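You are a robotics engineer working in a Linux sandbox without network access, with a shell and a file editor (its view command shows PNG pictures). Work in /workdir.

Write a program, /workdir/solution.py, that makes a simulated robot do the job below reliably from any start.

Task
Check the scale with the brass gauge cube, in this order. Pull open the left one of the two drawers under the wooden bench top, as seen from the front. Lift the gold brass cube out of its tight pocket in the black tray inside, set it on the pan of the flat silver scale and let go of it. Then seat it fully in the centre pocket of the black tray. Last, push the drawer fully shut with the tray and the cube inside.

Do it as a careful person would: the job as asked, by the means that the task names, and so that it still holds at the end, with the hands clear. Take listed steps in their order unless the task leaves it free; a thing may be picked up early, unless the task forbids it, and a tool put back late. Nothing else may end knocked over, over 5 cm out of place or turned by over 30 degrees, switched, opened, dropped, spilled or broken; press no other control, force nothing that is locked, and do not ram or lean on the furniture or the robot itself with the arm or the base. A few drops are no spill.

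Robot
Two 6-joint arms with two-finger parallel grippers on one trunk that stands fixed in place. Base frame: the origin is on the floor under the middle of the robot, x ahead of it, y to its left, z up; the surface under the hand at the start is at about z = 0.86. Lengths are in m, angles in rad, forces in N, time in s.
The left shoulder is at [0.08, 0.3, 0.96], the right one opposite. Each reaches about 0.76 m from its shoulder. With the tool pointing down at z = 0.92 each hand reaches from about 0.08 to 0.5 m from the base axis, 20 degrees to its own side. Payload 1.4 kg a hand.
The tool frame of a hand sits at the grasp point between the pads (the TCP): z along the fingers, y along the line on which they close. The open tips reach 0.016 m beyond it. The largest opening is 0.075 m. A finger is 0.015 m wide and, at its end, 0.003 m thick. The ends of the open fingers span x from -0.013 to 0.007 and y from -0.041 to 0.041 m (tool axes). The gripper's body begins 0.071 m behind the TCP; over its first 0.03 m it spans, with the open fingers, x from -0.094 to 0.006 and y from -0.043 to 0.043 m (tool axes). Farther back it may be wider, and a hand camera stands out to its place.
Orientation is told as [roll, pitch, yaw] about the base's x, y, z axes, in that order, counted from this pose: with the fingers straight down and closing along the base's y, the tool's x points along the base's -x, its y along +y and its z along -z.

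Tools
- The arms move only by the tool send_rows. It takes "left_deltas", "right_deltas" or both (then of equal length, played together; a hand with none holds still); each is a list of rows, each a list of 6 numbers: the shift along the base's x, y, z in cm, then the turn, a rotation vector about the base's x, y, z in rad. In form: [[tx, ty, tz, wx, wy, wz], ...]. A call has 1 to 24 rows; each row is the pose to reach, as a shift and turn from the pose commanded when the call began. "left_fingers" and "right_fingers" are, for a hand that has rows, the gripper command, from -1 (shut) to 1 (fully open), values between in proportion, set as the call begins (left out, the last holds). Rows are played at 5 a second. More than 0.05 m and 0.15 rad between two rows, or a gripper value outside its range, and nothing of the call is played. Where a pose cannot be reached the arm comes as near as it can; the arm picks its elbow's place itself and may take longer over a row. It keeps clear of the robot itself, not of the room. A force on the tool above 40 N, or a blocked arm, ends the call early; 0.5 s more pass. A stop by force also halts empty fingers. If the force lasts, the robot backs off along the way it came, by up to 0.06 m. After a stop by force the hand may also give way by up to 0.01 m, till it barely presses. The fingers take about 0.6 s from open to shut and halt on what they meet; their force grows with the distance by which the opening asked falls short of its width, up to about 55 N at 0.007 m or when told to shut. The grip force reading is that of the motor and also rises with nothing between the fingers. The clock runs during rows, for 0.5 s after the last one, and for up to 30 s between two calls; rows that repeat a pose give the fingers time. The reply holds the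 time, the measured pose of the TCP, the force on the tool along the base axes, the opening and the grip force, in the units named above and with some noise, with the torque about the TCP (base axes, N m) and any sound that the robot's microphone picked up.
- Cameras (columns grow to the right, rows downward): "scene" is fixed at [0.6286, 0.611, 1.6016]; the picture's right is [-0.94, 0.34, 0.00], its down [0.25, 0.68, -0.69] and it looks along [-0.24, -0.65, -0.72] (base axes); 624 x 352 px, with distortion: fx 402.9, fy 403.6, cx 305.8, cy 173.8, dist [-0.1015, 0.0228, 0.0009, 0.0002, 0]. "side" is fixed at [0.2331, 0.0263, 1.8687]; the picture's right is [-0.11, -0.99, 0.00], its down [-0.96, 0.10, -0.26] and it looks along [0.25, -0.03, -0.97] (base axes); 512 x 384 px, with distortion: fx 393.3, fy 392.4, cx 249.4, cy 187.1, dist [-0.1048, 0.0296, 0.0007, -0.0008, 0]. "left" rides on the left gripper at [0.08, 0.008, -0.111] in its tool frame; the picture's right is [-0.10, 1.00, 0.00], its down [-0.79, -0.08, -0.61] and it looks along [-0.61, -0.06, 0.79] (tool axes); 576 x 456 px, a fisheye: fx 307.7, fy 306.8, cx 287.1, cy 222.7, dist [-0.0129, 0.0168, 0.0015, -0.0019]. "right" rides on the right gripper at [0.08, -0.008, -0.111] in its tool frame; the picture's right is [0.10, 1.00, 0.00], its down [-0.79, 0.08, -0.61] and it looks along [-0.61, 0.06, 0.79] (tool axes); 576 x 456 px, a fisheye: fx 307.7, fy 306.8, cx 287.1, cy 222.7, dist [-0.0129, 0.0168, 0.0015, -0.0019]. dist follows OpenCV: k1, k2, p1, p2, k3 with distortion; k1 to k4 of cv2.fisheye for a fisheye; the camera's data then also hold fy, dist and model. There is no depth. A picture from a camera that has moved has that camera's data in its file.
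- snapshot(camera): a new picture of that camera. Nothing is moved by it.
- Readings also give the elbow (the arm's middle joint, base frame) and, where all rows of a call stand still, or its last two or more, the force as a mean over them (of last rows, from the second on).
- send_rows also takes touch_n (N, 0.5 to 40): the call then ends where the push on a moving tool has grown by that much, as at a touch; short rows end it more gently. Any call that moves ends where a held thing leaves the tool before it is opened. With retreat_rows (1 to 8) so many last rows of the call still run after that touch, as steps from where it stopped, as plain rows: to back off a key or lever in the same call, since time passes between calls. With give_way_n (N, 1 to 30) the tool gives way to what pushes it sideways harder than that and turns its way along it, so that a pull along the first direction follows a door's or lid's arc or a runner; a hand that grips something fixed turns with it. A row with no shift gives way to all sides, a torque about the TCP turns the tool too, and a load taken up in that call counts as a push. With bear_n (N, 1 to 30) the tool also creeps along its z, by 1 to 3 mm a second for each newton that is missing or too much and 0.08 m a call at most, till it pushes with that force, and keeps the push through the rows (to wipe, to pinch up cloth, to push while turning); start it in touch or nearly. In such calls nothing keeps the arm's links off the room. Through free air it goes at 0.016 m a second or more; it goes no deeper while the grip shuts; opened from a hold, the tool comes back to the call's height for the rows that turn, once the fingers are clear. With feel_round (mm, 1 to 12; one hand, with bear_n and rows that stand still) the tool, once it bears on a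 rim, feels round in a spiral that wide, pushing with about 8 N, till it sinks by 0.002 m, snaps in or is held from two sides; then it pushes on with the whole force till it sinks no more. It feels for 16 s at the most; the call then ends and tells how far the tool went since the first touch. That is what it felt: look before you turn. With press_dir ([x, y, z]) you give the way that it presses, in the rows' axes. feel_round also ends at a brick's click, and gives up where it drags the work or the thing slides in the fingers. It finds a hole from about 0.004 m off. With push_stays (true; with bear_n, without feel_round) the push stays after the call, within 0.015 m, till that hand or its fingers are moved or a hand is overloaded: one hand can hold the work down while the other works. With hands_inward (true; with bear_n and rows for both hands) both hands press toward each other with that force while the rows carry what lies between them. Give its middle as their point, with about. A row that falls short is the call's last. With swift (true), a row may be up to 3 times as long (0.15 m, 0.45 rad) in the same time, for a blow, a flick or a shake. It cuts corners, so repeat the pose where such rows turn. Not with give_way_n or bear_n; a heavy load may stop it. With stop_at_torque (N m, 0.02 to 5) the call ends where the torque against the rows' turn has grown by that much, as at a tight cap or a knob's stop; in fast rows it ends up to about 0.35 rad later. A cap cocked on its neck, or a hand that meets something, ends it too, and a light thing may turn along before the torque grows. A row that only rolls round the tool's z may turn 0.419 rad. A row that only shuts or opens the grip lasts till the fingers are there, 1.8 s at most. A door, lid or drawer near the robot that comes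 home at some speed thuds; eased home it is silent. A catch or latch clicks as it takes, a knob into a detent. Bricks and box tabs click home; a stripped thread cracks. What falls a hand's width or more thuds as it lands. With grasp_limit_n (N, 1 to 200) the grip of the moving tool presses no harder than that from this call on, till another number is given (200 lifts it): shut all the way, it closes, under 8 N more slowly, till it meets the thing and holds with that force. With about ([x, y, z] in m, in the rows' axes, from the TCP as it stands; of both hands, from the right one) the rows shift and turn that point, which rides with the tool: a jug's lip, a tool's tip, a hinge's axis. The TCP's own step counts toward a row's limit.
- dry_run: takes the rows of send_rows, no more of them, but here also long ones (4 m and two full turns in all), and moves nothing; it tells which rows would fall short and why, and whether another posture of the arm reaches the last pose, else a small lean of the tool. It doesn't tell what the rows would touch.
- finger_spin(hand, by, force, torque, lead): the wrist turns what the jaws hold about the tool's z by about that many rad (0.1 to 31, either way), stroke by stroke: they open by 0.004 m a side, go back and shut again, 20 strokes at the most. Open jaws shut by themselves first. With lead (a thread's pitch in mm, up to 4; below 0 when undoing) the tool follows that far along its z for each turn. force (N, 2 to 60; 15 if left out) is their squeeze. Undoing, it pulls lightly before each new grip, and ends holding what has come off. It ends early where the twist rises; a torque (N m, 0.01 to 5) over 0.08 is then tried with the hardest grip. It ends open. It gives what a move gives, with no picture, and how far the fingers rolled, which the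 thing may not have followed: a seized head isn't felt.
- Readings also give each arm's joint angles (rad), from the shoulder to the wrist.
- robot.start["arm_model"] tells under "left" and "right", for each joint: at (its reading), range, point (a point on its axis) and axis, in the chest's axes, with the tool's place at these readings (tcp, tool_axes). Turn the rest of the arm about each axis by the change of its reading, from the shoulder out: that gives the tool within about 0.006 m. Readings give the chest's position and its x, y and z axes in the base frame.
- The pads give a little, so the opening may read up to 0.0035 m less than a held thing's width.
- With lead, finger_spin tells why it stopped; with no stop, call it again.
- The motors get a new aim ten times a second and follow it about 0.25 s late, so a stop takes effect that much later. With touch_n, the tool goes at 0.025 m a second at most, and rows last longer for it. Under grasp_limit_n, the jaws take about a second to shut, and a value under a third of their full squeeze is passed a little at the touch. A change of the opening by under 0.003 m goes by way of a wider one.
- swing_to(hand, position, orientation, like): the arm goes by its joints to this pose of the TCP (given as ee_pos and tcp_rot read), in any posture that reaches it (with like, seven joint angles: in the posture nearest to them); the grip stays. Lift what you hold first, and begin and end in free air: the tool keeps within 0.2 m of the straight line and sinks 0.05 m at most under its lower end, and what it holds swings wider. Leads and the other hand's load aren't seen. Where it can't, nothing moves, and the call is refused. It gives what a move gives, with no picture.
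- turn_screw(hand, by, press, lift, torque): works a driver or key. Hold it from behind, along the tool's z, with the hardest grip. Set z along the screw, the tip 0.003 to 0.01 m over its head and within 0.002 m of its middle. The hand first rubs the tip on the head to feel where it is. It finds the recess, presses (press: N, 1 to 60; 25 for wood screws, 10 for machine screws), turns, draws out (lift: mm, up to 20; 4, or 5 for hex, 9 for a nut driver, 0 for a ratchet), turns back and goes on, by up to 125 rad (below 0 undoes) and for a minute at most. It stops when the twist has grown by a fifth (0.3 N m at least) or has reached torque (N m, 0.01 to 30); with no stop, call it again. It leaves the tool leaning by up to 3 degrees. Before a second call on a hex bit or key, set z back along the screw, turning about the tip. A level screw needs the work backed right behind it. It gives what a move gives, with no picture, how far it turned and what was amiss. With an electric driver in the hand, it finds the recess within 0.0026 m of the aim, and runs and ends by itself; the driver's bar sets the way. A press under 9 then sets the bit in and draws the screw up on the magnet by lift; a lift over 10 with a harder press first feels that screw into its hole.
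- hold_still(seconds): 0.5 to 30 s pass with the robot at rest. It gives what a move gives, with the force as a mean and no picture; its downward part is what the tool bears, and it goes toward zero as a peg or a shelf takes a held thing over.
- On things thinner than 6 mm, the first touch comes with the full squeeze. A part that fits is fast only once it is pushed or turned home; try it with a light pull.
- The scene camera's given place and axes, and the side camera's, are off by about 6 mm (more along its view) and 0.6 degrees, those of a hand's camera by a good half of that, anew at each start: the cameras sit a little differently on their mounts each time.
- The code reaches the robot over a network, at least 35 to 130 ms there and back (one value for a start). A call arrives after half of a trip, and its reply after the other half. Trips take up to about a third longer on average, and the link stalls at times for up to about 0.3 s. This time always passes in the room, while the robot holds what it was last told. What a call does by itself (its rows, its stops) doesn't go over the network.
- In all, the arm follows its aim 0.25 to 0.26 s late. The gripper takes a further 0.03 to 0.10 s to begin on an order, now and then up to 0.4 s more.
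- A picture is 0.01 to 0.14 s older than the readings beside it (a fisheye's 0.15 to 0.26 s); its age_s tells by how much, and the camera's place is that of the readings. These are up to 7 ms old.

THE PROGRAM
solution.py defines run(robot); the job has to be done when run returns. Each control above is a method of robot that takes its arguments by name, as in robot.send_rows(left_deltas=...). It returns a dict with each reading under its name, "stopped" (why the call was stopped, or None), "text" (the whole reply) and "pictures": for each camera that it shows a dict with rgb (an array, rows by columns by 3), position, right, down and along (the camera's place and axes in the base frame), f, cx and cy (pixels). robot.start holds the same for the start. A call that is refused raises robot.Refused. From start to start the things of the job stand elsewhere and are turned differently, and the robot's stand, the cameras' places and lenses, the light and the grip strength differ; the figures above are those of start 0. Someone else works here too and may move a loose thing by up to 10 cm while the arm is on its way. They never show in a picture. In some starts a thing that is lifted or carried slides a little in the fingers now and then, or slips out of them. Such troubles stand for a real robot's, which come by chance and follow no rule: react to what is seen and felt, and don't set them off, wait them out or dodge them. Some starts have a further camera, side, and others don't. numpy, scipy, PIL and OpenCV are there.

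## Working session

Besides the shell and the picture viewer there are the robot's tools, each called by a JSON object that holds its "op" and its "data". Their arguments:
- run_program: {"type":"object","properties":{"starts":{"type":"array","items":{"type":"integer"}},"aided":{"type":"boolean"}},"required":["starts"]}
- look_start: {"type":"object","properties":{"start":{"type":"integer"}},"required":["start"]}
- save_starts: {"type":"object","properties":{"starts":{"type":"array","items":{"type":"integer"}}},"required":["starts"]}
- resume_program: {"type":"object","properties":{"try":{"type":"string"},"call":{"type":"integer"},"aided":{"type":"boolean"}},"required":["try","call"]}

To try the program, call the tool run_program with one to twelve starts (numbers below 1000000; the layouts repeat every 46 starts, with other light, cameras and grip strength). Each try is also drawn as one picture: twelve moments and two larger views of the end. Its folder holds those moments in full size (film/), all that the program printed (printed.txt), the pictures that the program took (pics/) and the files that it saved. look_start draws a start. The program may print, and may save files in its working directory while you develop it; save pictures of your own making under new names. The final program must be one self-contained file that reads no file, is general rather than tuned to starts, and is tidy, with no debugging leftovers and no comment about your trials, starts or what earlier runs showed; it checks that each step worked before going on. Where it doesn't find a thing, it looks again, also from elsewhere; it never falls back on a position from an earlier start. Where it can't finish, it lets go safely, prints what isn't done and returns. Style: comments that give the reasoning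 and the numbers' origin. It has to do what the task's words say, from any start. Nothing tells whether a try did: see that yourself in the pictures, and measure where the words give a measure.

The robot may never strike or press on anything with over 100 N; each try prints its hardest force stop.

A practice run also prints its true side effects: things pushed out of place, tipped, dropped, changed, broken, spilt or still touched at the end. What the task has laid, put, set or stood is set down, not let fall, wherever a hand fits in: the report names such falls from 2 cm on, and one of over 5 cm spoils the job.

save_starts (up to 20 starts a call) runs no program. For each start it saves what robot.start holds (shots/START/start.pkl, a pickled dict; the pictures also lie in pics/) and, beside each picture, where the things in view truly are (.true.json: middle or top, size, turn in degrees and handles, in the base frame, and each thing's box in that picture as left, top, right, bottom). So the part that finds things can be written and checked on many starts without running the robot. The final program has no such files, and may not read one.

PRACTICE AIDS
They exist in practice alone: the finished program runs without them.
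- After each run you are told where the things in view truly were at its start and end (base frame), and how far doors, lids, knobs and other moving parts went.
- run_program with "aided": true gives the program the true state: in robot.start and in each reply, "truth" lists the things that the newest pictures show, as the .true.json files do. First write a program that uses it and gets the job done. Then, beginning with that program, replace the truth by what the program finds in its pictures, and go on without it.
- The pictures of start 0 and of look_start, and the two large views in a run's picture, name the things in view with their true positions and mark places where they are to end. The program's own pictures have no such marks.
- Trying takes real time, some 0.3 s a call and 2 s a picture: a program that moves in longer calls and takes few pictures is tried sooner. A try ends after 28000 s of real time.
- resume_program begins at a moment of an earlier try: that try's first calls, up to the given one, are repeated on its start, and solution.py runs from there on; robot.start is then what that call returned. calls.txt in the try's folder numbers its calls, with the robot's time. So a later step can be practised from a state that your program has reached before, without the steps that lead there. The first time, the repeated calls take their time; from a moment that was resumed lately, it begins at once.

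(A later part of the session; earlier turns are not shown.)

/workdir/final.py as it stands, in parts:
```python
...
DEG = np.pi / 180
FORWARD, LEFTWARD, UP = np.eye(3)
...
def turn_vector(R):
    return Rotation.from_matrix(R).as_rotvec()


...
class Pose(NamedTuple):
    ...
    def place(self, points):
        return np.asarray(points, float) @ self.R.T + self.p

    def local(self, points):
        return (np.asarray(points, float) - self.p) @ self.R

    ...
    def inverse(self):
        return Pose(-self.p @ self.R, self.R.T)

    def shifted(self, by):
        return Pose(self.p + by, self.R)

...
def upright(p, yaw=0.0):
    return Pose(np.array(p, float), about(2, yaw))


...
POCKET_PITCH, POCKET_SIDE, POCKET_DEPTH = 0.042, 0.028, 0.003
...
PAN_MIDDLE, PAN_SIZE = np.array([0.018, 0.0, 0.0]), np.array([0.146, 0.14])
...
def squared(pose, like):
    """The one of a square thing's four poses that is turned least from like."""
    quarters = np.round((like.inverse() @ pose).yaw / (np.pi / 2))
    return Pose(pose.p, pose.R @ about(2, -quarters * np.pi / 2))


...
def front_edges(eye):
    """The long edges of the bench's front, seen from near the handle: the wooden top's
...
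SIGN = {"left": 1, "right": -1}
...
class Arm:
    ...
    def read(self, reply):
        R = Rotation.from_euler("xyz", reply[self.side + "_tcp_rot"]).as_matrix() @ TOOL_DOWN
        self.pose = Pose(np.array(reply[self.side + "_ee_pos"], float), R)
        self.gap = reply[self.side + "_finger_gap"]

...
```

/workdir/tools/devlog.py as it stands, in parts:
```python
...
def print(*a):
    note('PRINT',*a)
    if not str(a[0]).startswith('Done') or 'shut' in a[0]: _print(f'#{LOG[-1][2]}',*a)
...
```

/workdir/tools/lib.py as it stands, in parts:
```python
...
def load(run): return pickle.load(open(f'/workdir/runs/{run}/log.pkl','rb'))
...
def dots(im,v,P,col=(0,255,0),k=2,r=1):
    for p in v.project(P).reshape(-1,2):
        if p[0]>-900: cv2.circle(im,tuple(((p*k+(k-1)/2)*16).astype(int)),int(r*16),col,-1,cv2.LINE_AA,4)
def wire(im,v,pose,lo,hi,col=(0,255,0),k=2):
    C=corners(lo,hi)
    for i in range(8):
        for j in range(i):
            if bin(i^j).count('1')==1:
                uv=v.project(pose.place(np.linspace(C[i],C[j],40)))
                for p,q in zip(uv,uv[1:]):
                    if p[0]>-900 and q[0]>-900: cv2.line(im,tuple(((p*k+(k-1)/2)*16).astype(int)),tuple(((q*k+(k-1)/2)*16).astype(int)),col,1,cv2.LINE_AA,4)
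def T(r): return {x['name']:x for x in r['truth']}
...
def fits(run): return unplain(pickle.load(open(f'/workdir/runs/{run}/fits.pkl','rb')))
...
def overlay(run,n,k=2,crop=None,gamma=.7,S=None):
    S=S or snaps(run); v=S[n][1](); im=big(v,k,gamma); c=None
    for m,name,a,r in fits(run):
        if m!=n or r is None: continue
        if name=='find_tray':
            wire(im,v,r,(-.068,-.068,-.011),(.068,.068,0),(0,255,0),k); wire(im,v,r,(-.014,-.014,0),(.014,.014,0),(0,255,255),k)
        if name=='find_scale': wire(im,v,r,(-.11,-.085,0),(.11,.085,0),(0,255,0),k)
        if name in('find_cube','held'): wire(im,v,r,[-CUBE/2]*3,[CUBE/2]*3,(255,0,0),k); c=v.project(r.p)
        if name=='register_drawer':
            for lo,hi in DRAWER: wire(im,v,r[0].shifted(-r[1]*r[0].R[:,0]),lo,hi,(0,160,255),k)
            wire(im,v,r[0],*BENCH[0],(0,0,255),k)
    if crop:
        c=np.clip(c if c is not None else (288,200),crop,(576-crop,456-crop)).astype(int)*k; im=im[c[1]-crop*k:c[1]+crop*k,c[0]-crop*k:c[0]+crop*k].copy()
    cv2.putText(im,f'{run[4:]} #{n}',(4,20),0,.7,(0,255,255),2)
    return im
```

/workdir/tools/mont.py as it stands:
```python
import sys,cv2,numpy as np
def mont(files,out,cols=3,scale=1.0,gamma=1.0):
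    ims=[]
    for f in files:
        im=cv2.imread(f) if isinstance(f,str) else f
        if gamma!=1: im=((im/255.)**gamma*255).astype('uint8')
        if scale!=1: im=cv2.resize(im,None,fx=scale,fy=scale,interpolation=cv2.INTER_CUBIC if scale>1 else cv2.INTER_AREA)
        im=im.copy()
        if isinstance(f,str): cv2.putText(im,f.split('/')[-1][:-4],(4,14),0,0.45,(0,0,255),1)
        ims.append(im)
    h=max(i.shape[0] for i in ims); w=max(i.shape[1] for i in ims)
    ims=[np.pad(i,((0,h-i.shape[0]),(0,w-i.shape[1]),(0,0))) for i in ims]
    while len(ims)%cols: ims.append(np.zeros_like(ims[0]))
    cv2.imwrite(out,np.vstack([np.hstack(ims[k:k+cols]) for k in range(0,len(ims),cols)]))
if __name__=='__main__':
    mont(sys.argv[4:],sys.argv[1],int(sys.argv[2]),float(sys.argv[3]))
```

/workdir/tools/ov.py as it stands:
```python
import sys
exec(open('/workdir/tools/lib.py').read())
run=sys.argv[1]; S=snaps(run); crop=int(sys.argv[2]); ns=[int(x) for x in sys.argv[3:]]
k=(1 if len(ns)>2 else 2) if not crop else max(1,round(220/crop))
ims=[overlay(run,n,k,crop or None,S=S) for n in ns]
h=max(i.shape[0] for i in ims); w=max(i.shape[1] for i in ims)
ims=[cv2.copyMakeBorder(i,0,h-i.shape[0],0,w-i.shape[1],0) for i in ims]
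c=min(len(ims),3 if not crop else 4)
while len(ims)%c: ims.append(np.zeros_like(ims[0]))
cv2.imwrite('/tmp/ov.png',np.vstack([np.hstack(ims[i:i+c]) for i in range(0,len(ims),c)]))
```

View /tmp/ov.png

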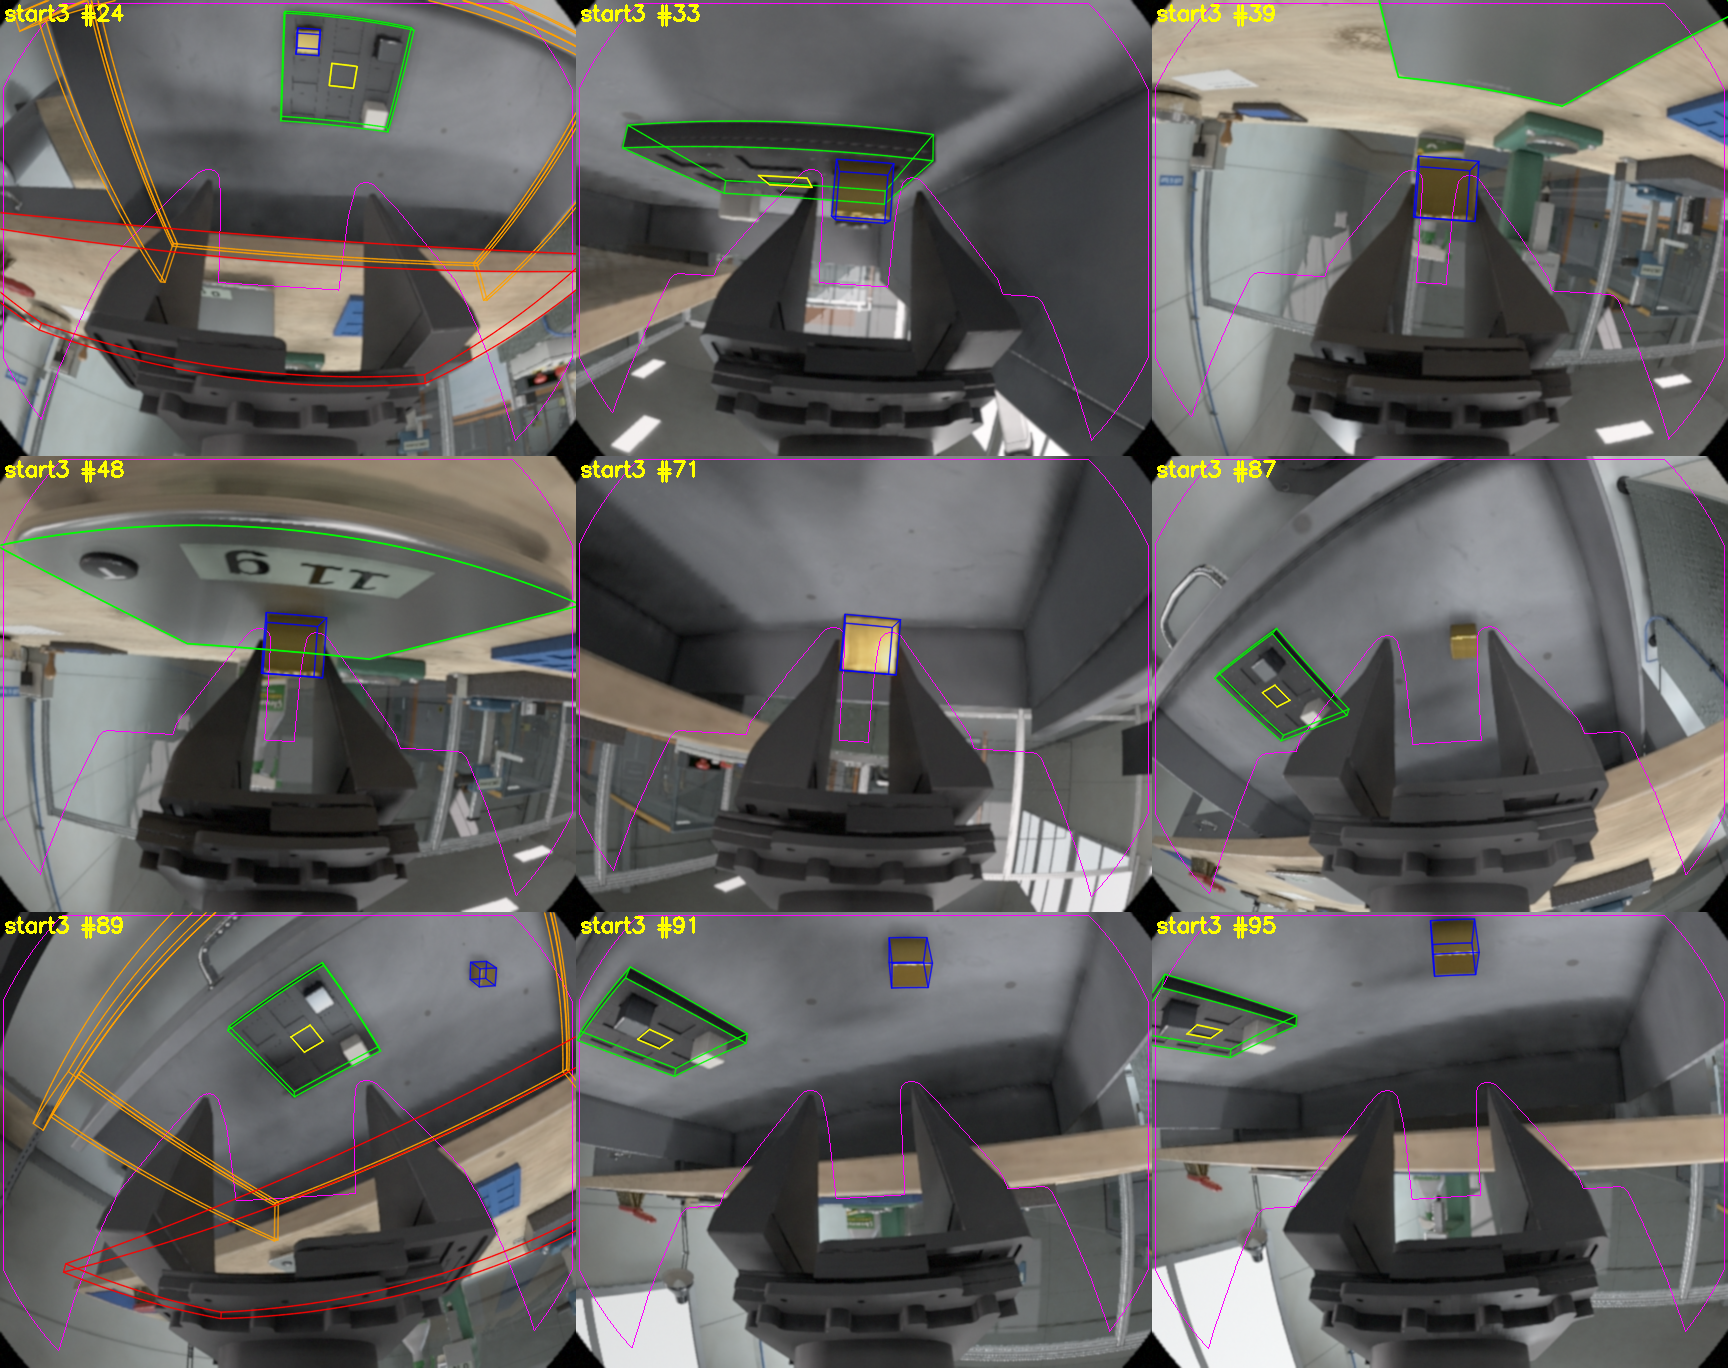

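```bash
cd /workdir && cat > tools/t_err.py <<'E'
import sys
exec(open('/workdir/tools/lib.py').read())
for run in sys.argv[1:]:
    L={n:(t,sd,last,r) for t,sd,n,last,r in load(run) if r.get('pictures')}
    TT={}
    for n,name,a,r in fits(run):
        if r is None or name not in('find_tray','find_scale'): continue
        t,sd,last,rep=L[n]
        if sd not in SIGN: continue
        TT.update(T(rep))
        k='black sample tray middle centre pocket' if name=='find_tray' else 'parts scale pan'
        if k not in TT: continue
        q=TT[k]; true=upright(q['top'],(q['yaw']+90)*DEG)
        if name=='find_tray': true=true.shifted(POCKET_DEPTH*UP)
        else: true=true@upright(-PAN_MIDDLE)
        seen=squared(r,true); E=true@seen.inverse(); p=np.array(last[sd+'_ee_pos'])
        print(run,n,sd[0],name[5:],'tcp err',((E.place(p)-p)*1000).round(),'rot',(turn_vector(E.R)/DEG).round(1),'joints',np.round(last[sd+'_joint angles'],2))
E
python3 tools/t_err.py 013_start3 013_start2 | awk 'NR%2==1' | head -50; python3 tools/ov.py 013_start3 55 37 39 41 44 48 69 71 74
```

```text
013_start3 11 r scale tcp err [-1. -6. 16.] rot [-1.6 -1.6  0.7] joints [ 0.72  1.1   0.    2.03 -1.33  2.11 -1.4 ]
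013_start3 26 r tray tcp err [ 5.  5. -3.] rot [-2.4 -2.1  2. ] joints [ 0.21  0.39  0.    2.02  0.5   0.77 -1.26]
013_start3 30 r tray tcp err [ 5.  2. -4.] rot [-2.4 -2.4  1.4] joints [ 0.23  0.63  0.    2.09  0.15  0.72 -1.16]
013_start3 39 r scale tcp err [-2. -2. -1.] rot [-2.9 -0.3  0.1] joints [0.13 0.85 0.   0.86 0.41 1.69 0.07]
013_start3 44 r scale tcp err [-3.  2. -1.] rot [-3.1 -0.3  0.7] joints [0.18 0.94 0.   0.81 0.49 1.7  0.16]
013_start3 57 r scale tcp err [-2. -2. -1.] rot [-2.9 -0.3  0.4] joints [0.16 0.83 0.   0.88 0.48 1.66 0.16]
013_start3 62 r scale tcp err [-3.  2. -0.] rot [-2.9 -0.4  0.5] joints [0.18 0.89 0.   0.92 0.35 1.71 0.15]
013_start3 87 l tray tcp err [-4.  8. -2.] rot [1.2 5.9 2.8] joints [ 0.3   0.47  0.    1.7   0.83  1.56 -0.14]
013_start3 91 l tray tcp err [  6.   9. -21.] rot [1.1 7.3 0.2] joints [ 0.35  0.23  0.    2.31 -0.22  1.55 -0.02]
013_start3 97 l tray tcp err [ 53.   6. -25.] rot [-0.   7.4 -0.5] joints [ 0.26  0.39  0.    2.3  -0.6   1.49 -0.1 ]
013_start3 126 r tray tcp err [ 5. -5. -4.] rot [-1.9 -0.9  2.4] joints [0.48 0.57 0.   1.14 1.29 1.66 0.57]
013_start2 19 l tray tcp err [-4.  5.  3.] rot [-1.2  0.   1.3] joints [0.77 0.68 0.   1.04 1.06 1.57 0.01]
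013_start2 24 r tray tcp err [-1.  4.  1.] rot [-1.6  0.  -0.7] joints [0.36 0.43 0.   2.11 0.37 1.99 1.07]
013_start2 29 r tray tcp err [-2.  4.  1.] rot [-1.1 -0.2 -0.2] joints [0.31 0.61 0.   2.1  0.17 1.97 1.03]
013_start2 37 r scale tcp err [-6.  2. -2.] rot [ 0.2  0.7 -0.7] joints [-0.18  0.72  0.    1.02  0.87  1.48 -0.17]
013_start2 48 r scale tcp err [-6.  4. -3.] rot [ 0.2  0.3 -0.9] joints [-0.19  0.66  0.    0.99  0.92  1.46 -0.17]
013_start2 53 r scale tcp err [-6.  3. -3.] rot [ 0.3  0.3 -1.1] joints [-0.2   0.63  0.    1.15  0.73  1.44 -0.18]
013_start2 57 r scale tcp err [-5.  3. -3.] rot [ 0.1  1.  -0.9] joints [-0.18  0.72  0.    1.23  0.56  1.48 -0.13]
013_start2 66 r tray tcp err [-1.  4. -1.] rot [-1.5 -0.3 -0.4] joints [0.41 0.6  0.   1.96 0.26 2.23 1.09]
013_start2 78 r tray tcp err [-1.  1. -0.] rot [-1.3 -0.2 -0.6] joints [0.31 0.73 0.   1.86 0.29 2.03 1.04]
013_start2 87 r tray tcp err [-2.  3. -1.] rot [-1.3 -0.2 -0.5] joints [0.3  0.71 0.   1.84 0.31 2.03 1.02]
013_start2 98 r tray tcp err [-1.  2. -1.] rot [-1.6 -0.  -0.9] joints [0.35 0.51 0.   1.85 0.51 2.04 1.08]
```

View /tmp/ov.png

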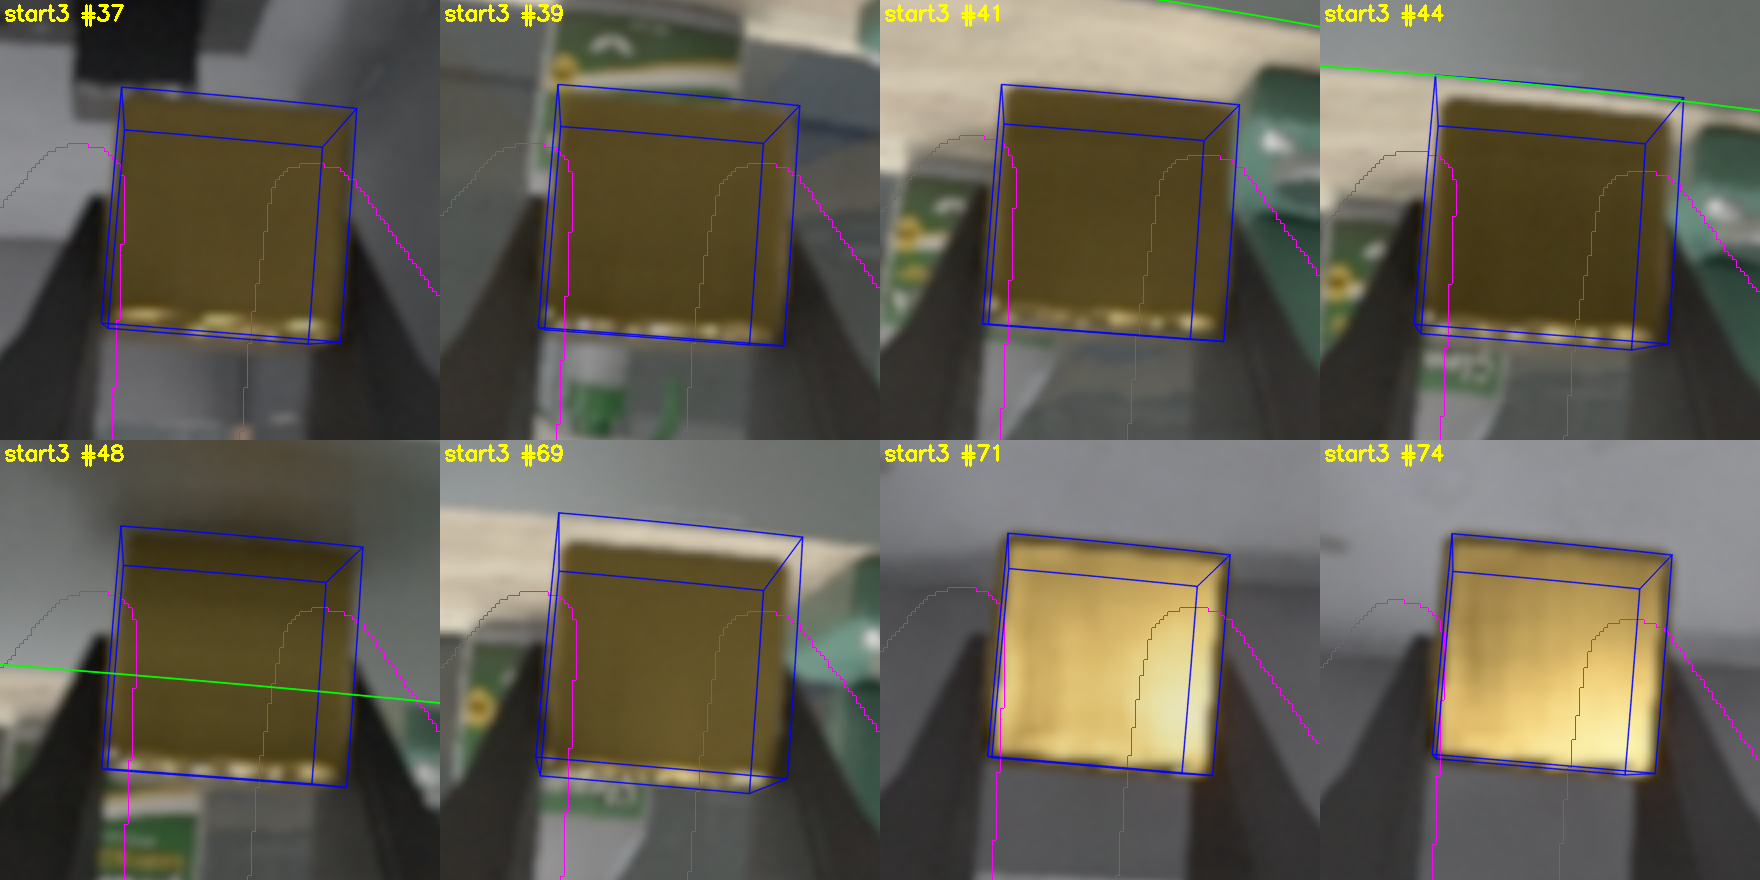

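```bash
cd /workdir && python3 - <<'E'
s=open('tools/lib.py').read()
s=s.replace("        if name=='register_drawer':","""        if name=='register_front': dots(im,v,r.place(front_edges(r.local(v.eye))[:,:3]),(0,255,0),k)
        if name=='find_handle': wire(im,v,r,(0,-.064,.752),(.037,.064,.764),(0,0,255),k)
        if name=='register_drawer':""")
open('tools/lib.py','w').write(s)
E
python3 tools/ov.py 013_start3 0 4 7 11 14
```

```text
(no output)
```

View /tmp/ov.png

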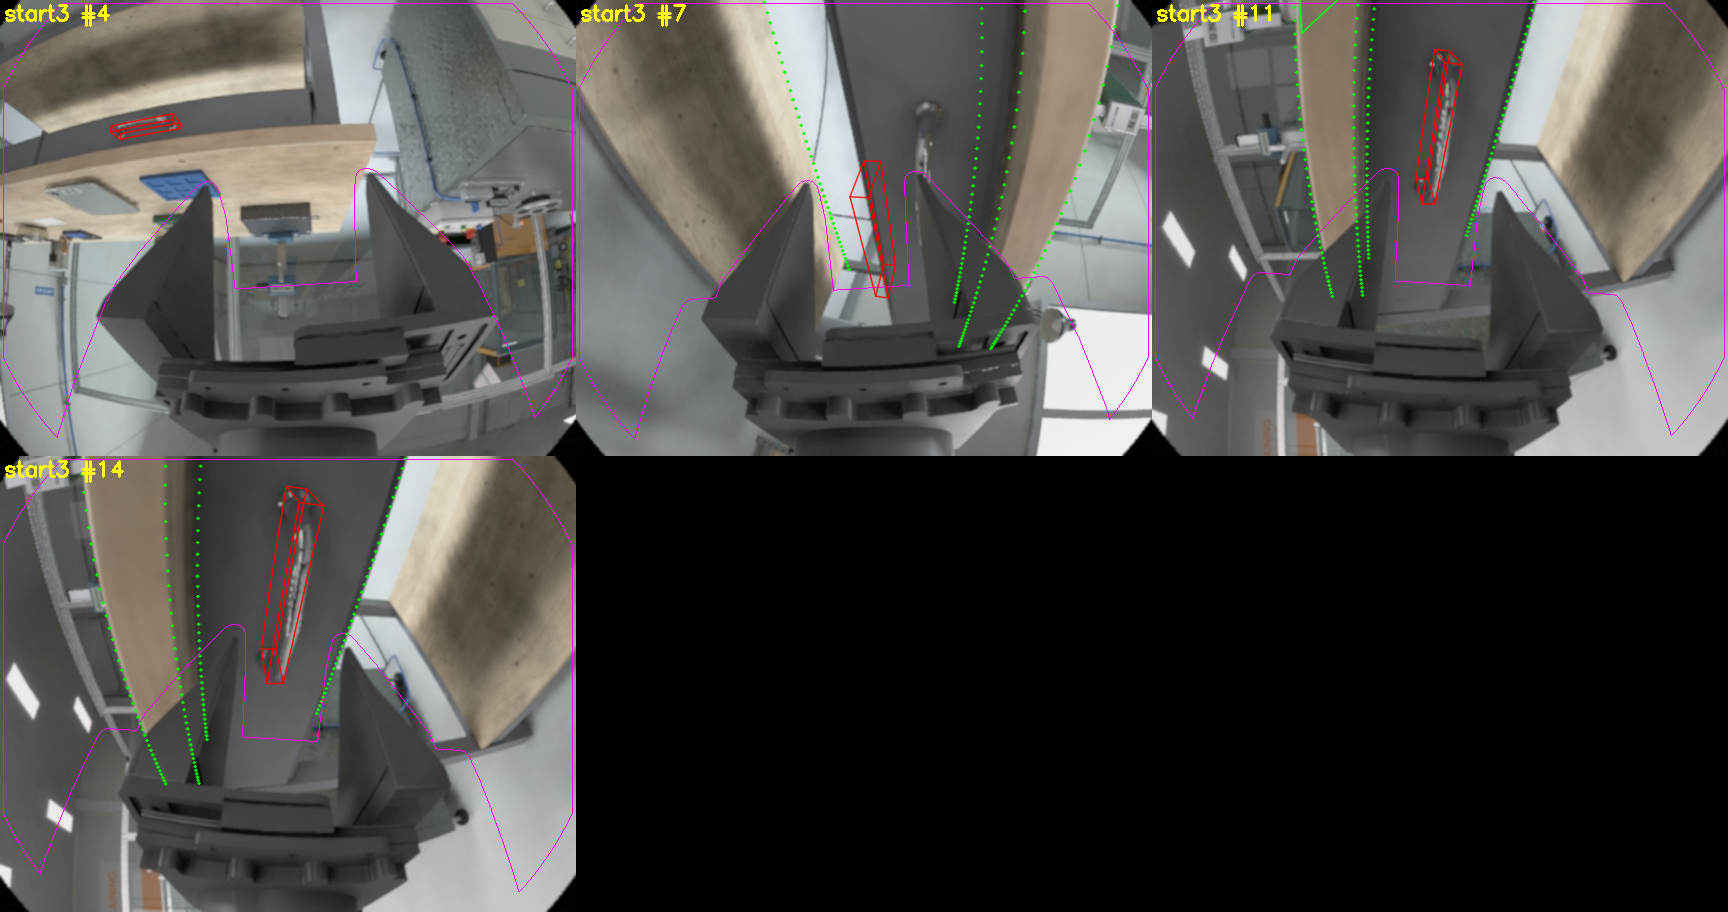

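```bash
cd /workdir && python3 - <<'E'
exec(open('tools/lib.py').read())
L=load('013_start2')
for t,sd,n,kw,r in L:
    if n==15:
        print(np.array(kw['left_deltas'])[[0,1,2,10,20,22,23]]); print(r['text'])
E
ls runs/013_start2/film; head -20 runs/013_start2/calls.txt | tail -8
```

```text
[[ -0.1084   0.3217  -1.1331   0.012    0.0144  -0.0015]
 [ -0.8156   1.0288  -1.1331   0.012    0.0144  -0.0015]
 [ -1.5227   1.7359  -1.1331   0.012    0.0144  -0.0015]
 [-12.8364  13.0496  -1.1331   0.2657   0.2685  -0.0012]
 [-26.9785  27.1917  -1.1331   0.604    0.6072  -0.0007]
 [-29.8069  30.0202  -1.1331   0.604    0.6072  -0.0007]
 [-30.514   30.7273  -1.1331   0.604    0.6072  -0.0007]]
time_s: 34.1
left_ee_pos: [0.3794, 0.1062, 0.7651]
left_tcp_rot: [0.58, -0.089, -2.489]
left_ft_force: [-1.8, 0.4, 1.8]
left_torque: [0.04, -0.27, -0.08]
left_finger_gap: 0.0117
left_grip_force: 19.4
left_joint angles: [0.531, 0.436, 0.0, 2.499, -0.316, 1.29, -1.857]
left_elbow: [0.175, 0.2334, 1.1978]
right_ee_pos: [0.2393, -0.4384, 1.1005]
right_tcp_rot: [0.0, -0.606, -0.655]
right_ft_force: [-1.0, 0.5, 0.5]
right_torque: [0.02, 0.03, -0.01]
right_finger_gap: 0.075
right_grip_force: 0.0
right_joint angles: [-0.658, -0.443, 0.0, 1.737, 1.243, 1.569, -0.003]
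right_elbow: [-0.0141, -0.2426, 1.1985]
left joints allow a turn about the tool's z of: [0.175, -4.014]
chest position: [-0.0001, 0.0, 0.96]
chest axes: [[1.0, 0.0, 0.0001], [0.0, 1.0, 0.0], [-0.0001, 0.0, 1.0]]
stops so far: 1, the hardest at 40 N
stopped in row 24 (left hand): the force on the tool passed its limit at 40 N (the readings are from after the stop); the commanded pose is now the measured one
00_0s.png
01_16s.png
02_29s.png
03_50s.png
04_62s.png
05_83s.png
06_94s.png
07_111s.png
08_129s.png
09_152s.png
10_171s.png
11_193s.png
13 23.9 s send_rows
14 28.7 s send_rows
15 34.1 s send_rows
16 35.7 s send_rows
17 37.0 s send_rows
18 42.3 s send_rows
19 42.8 s snapshot
20 50.0 s send_rows
```

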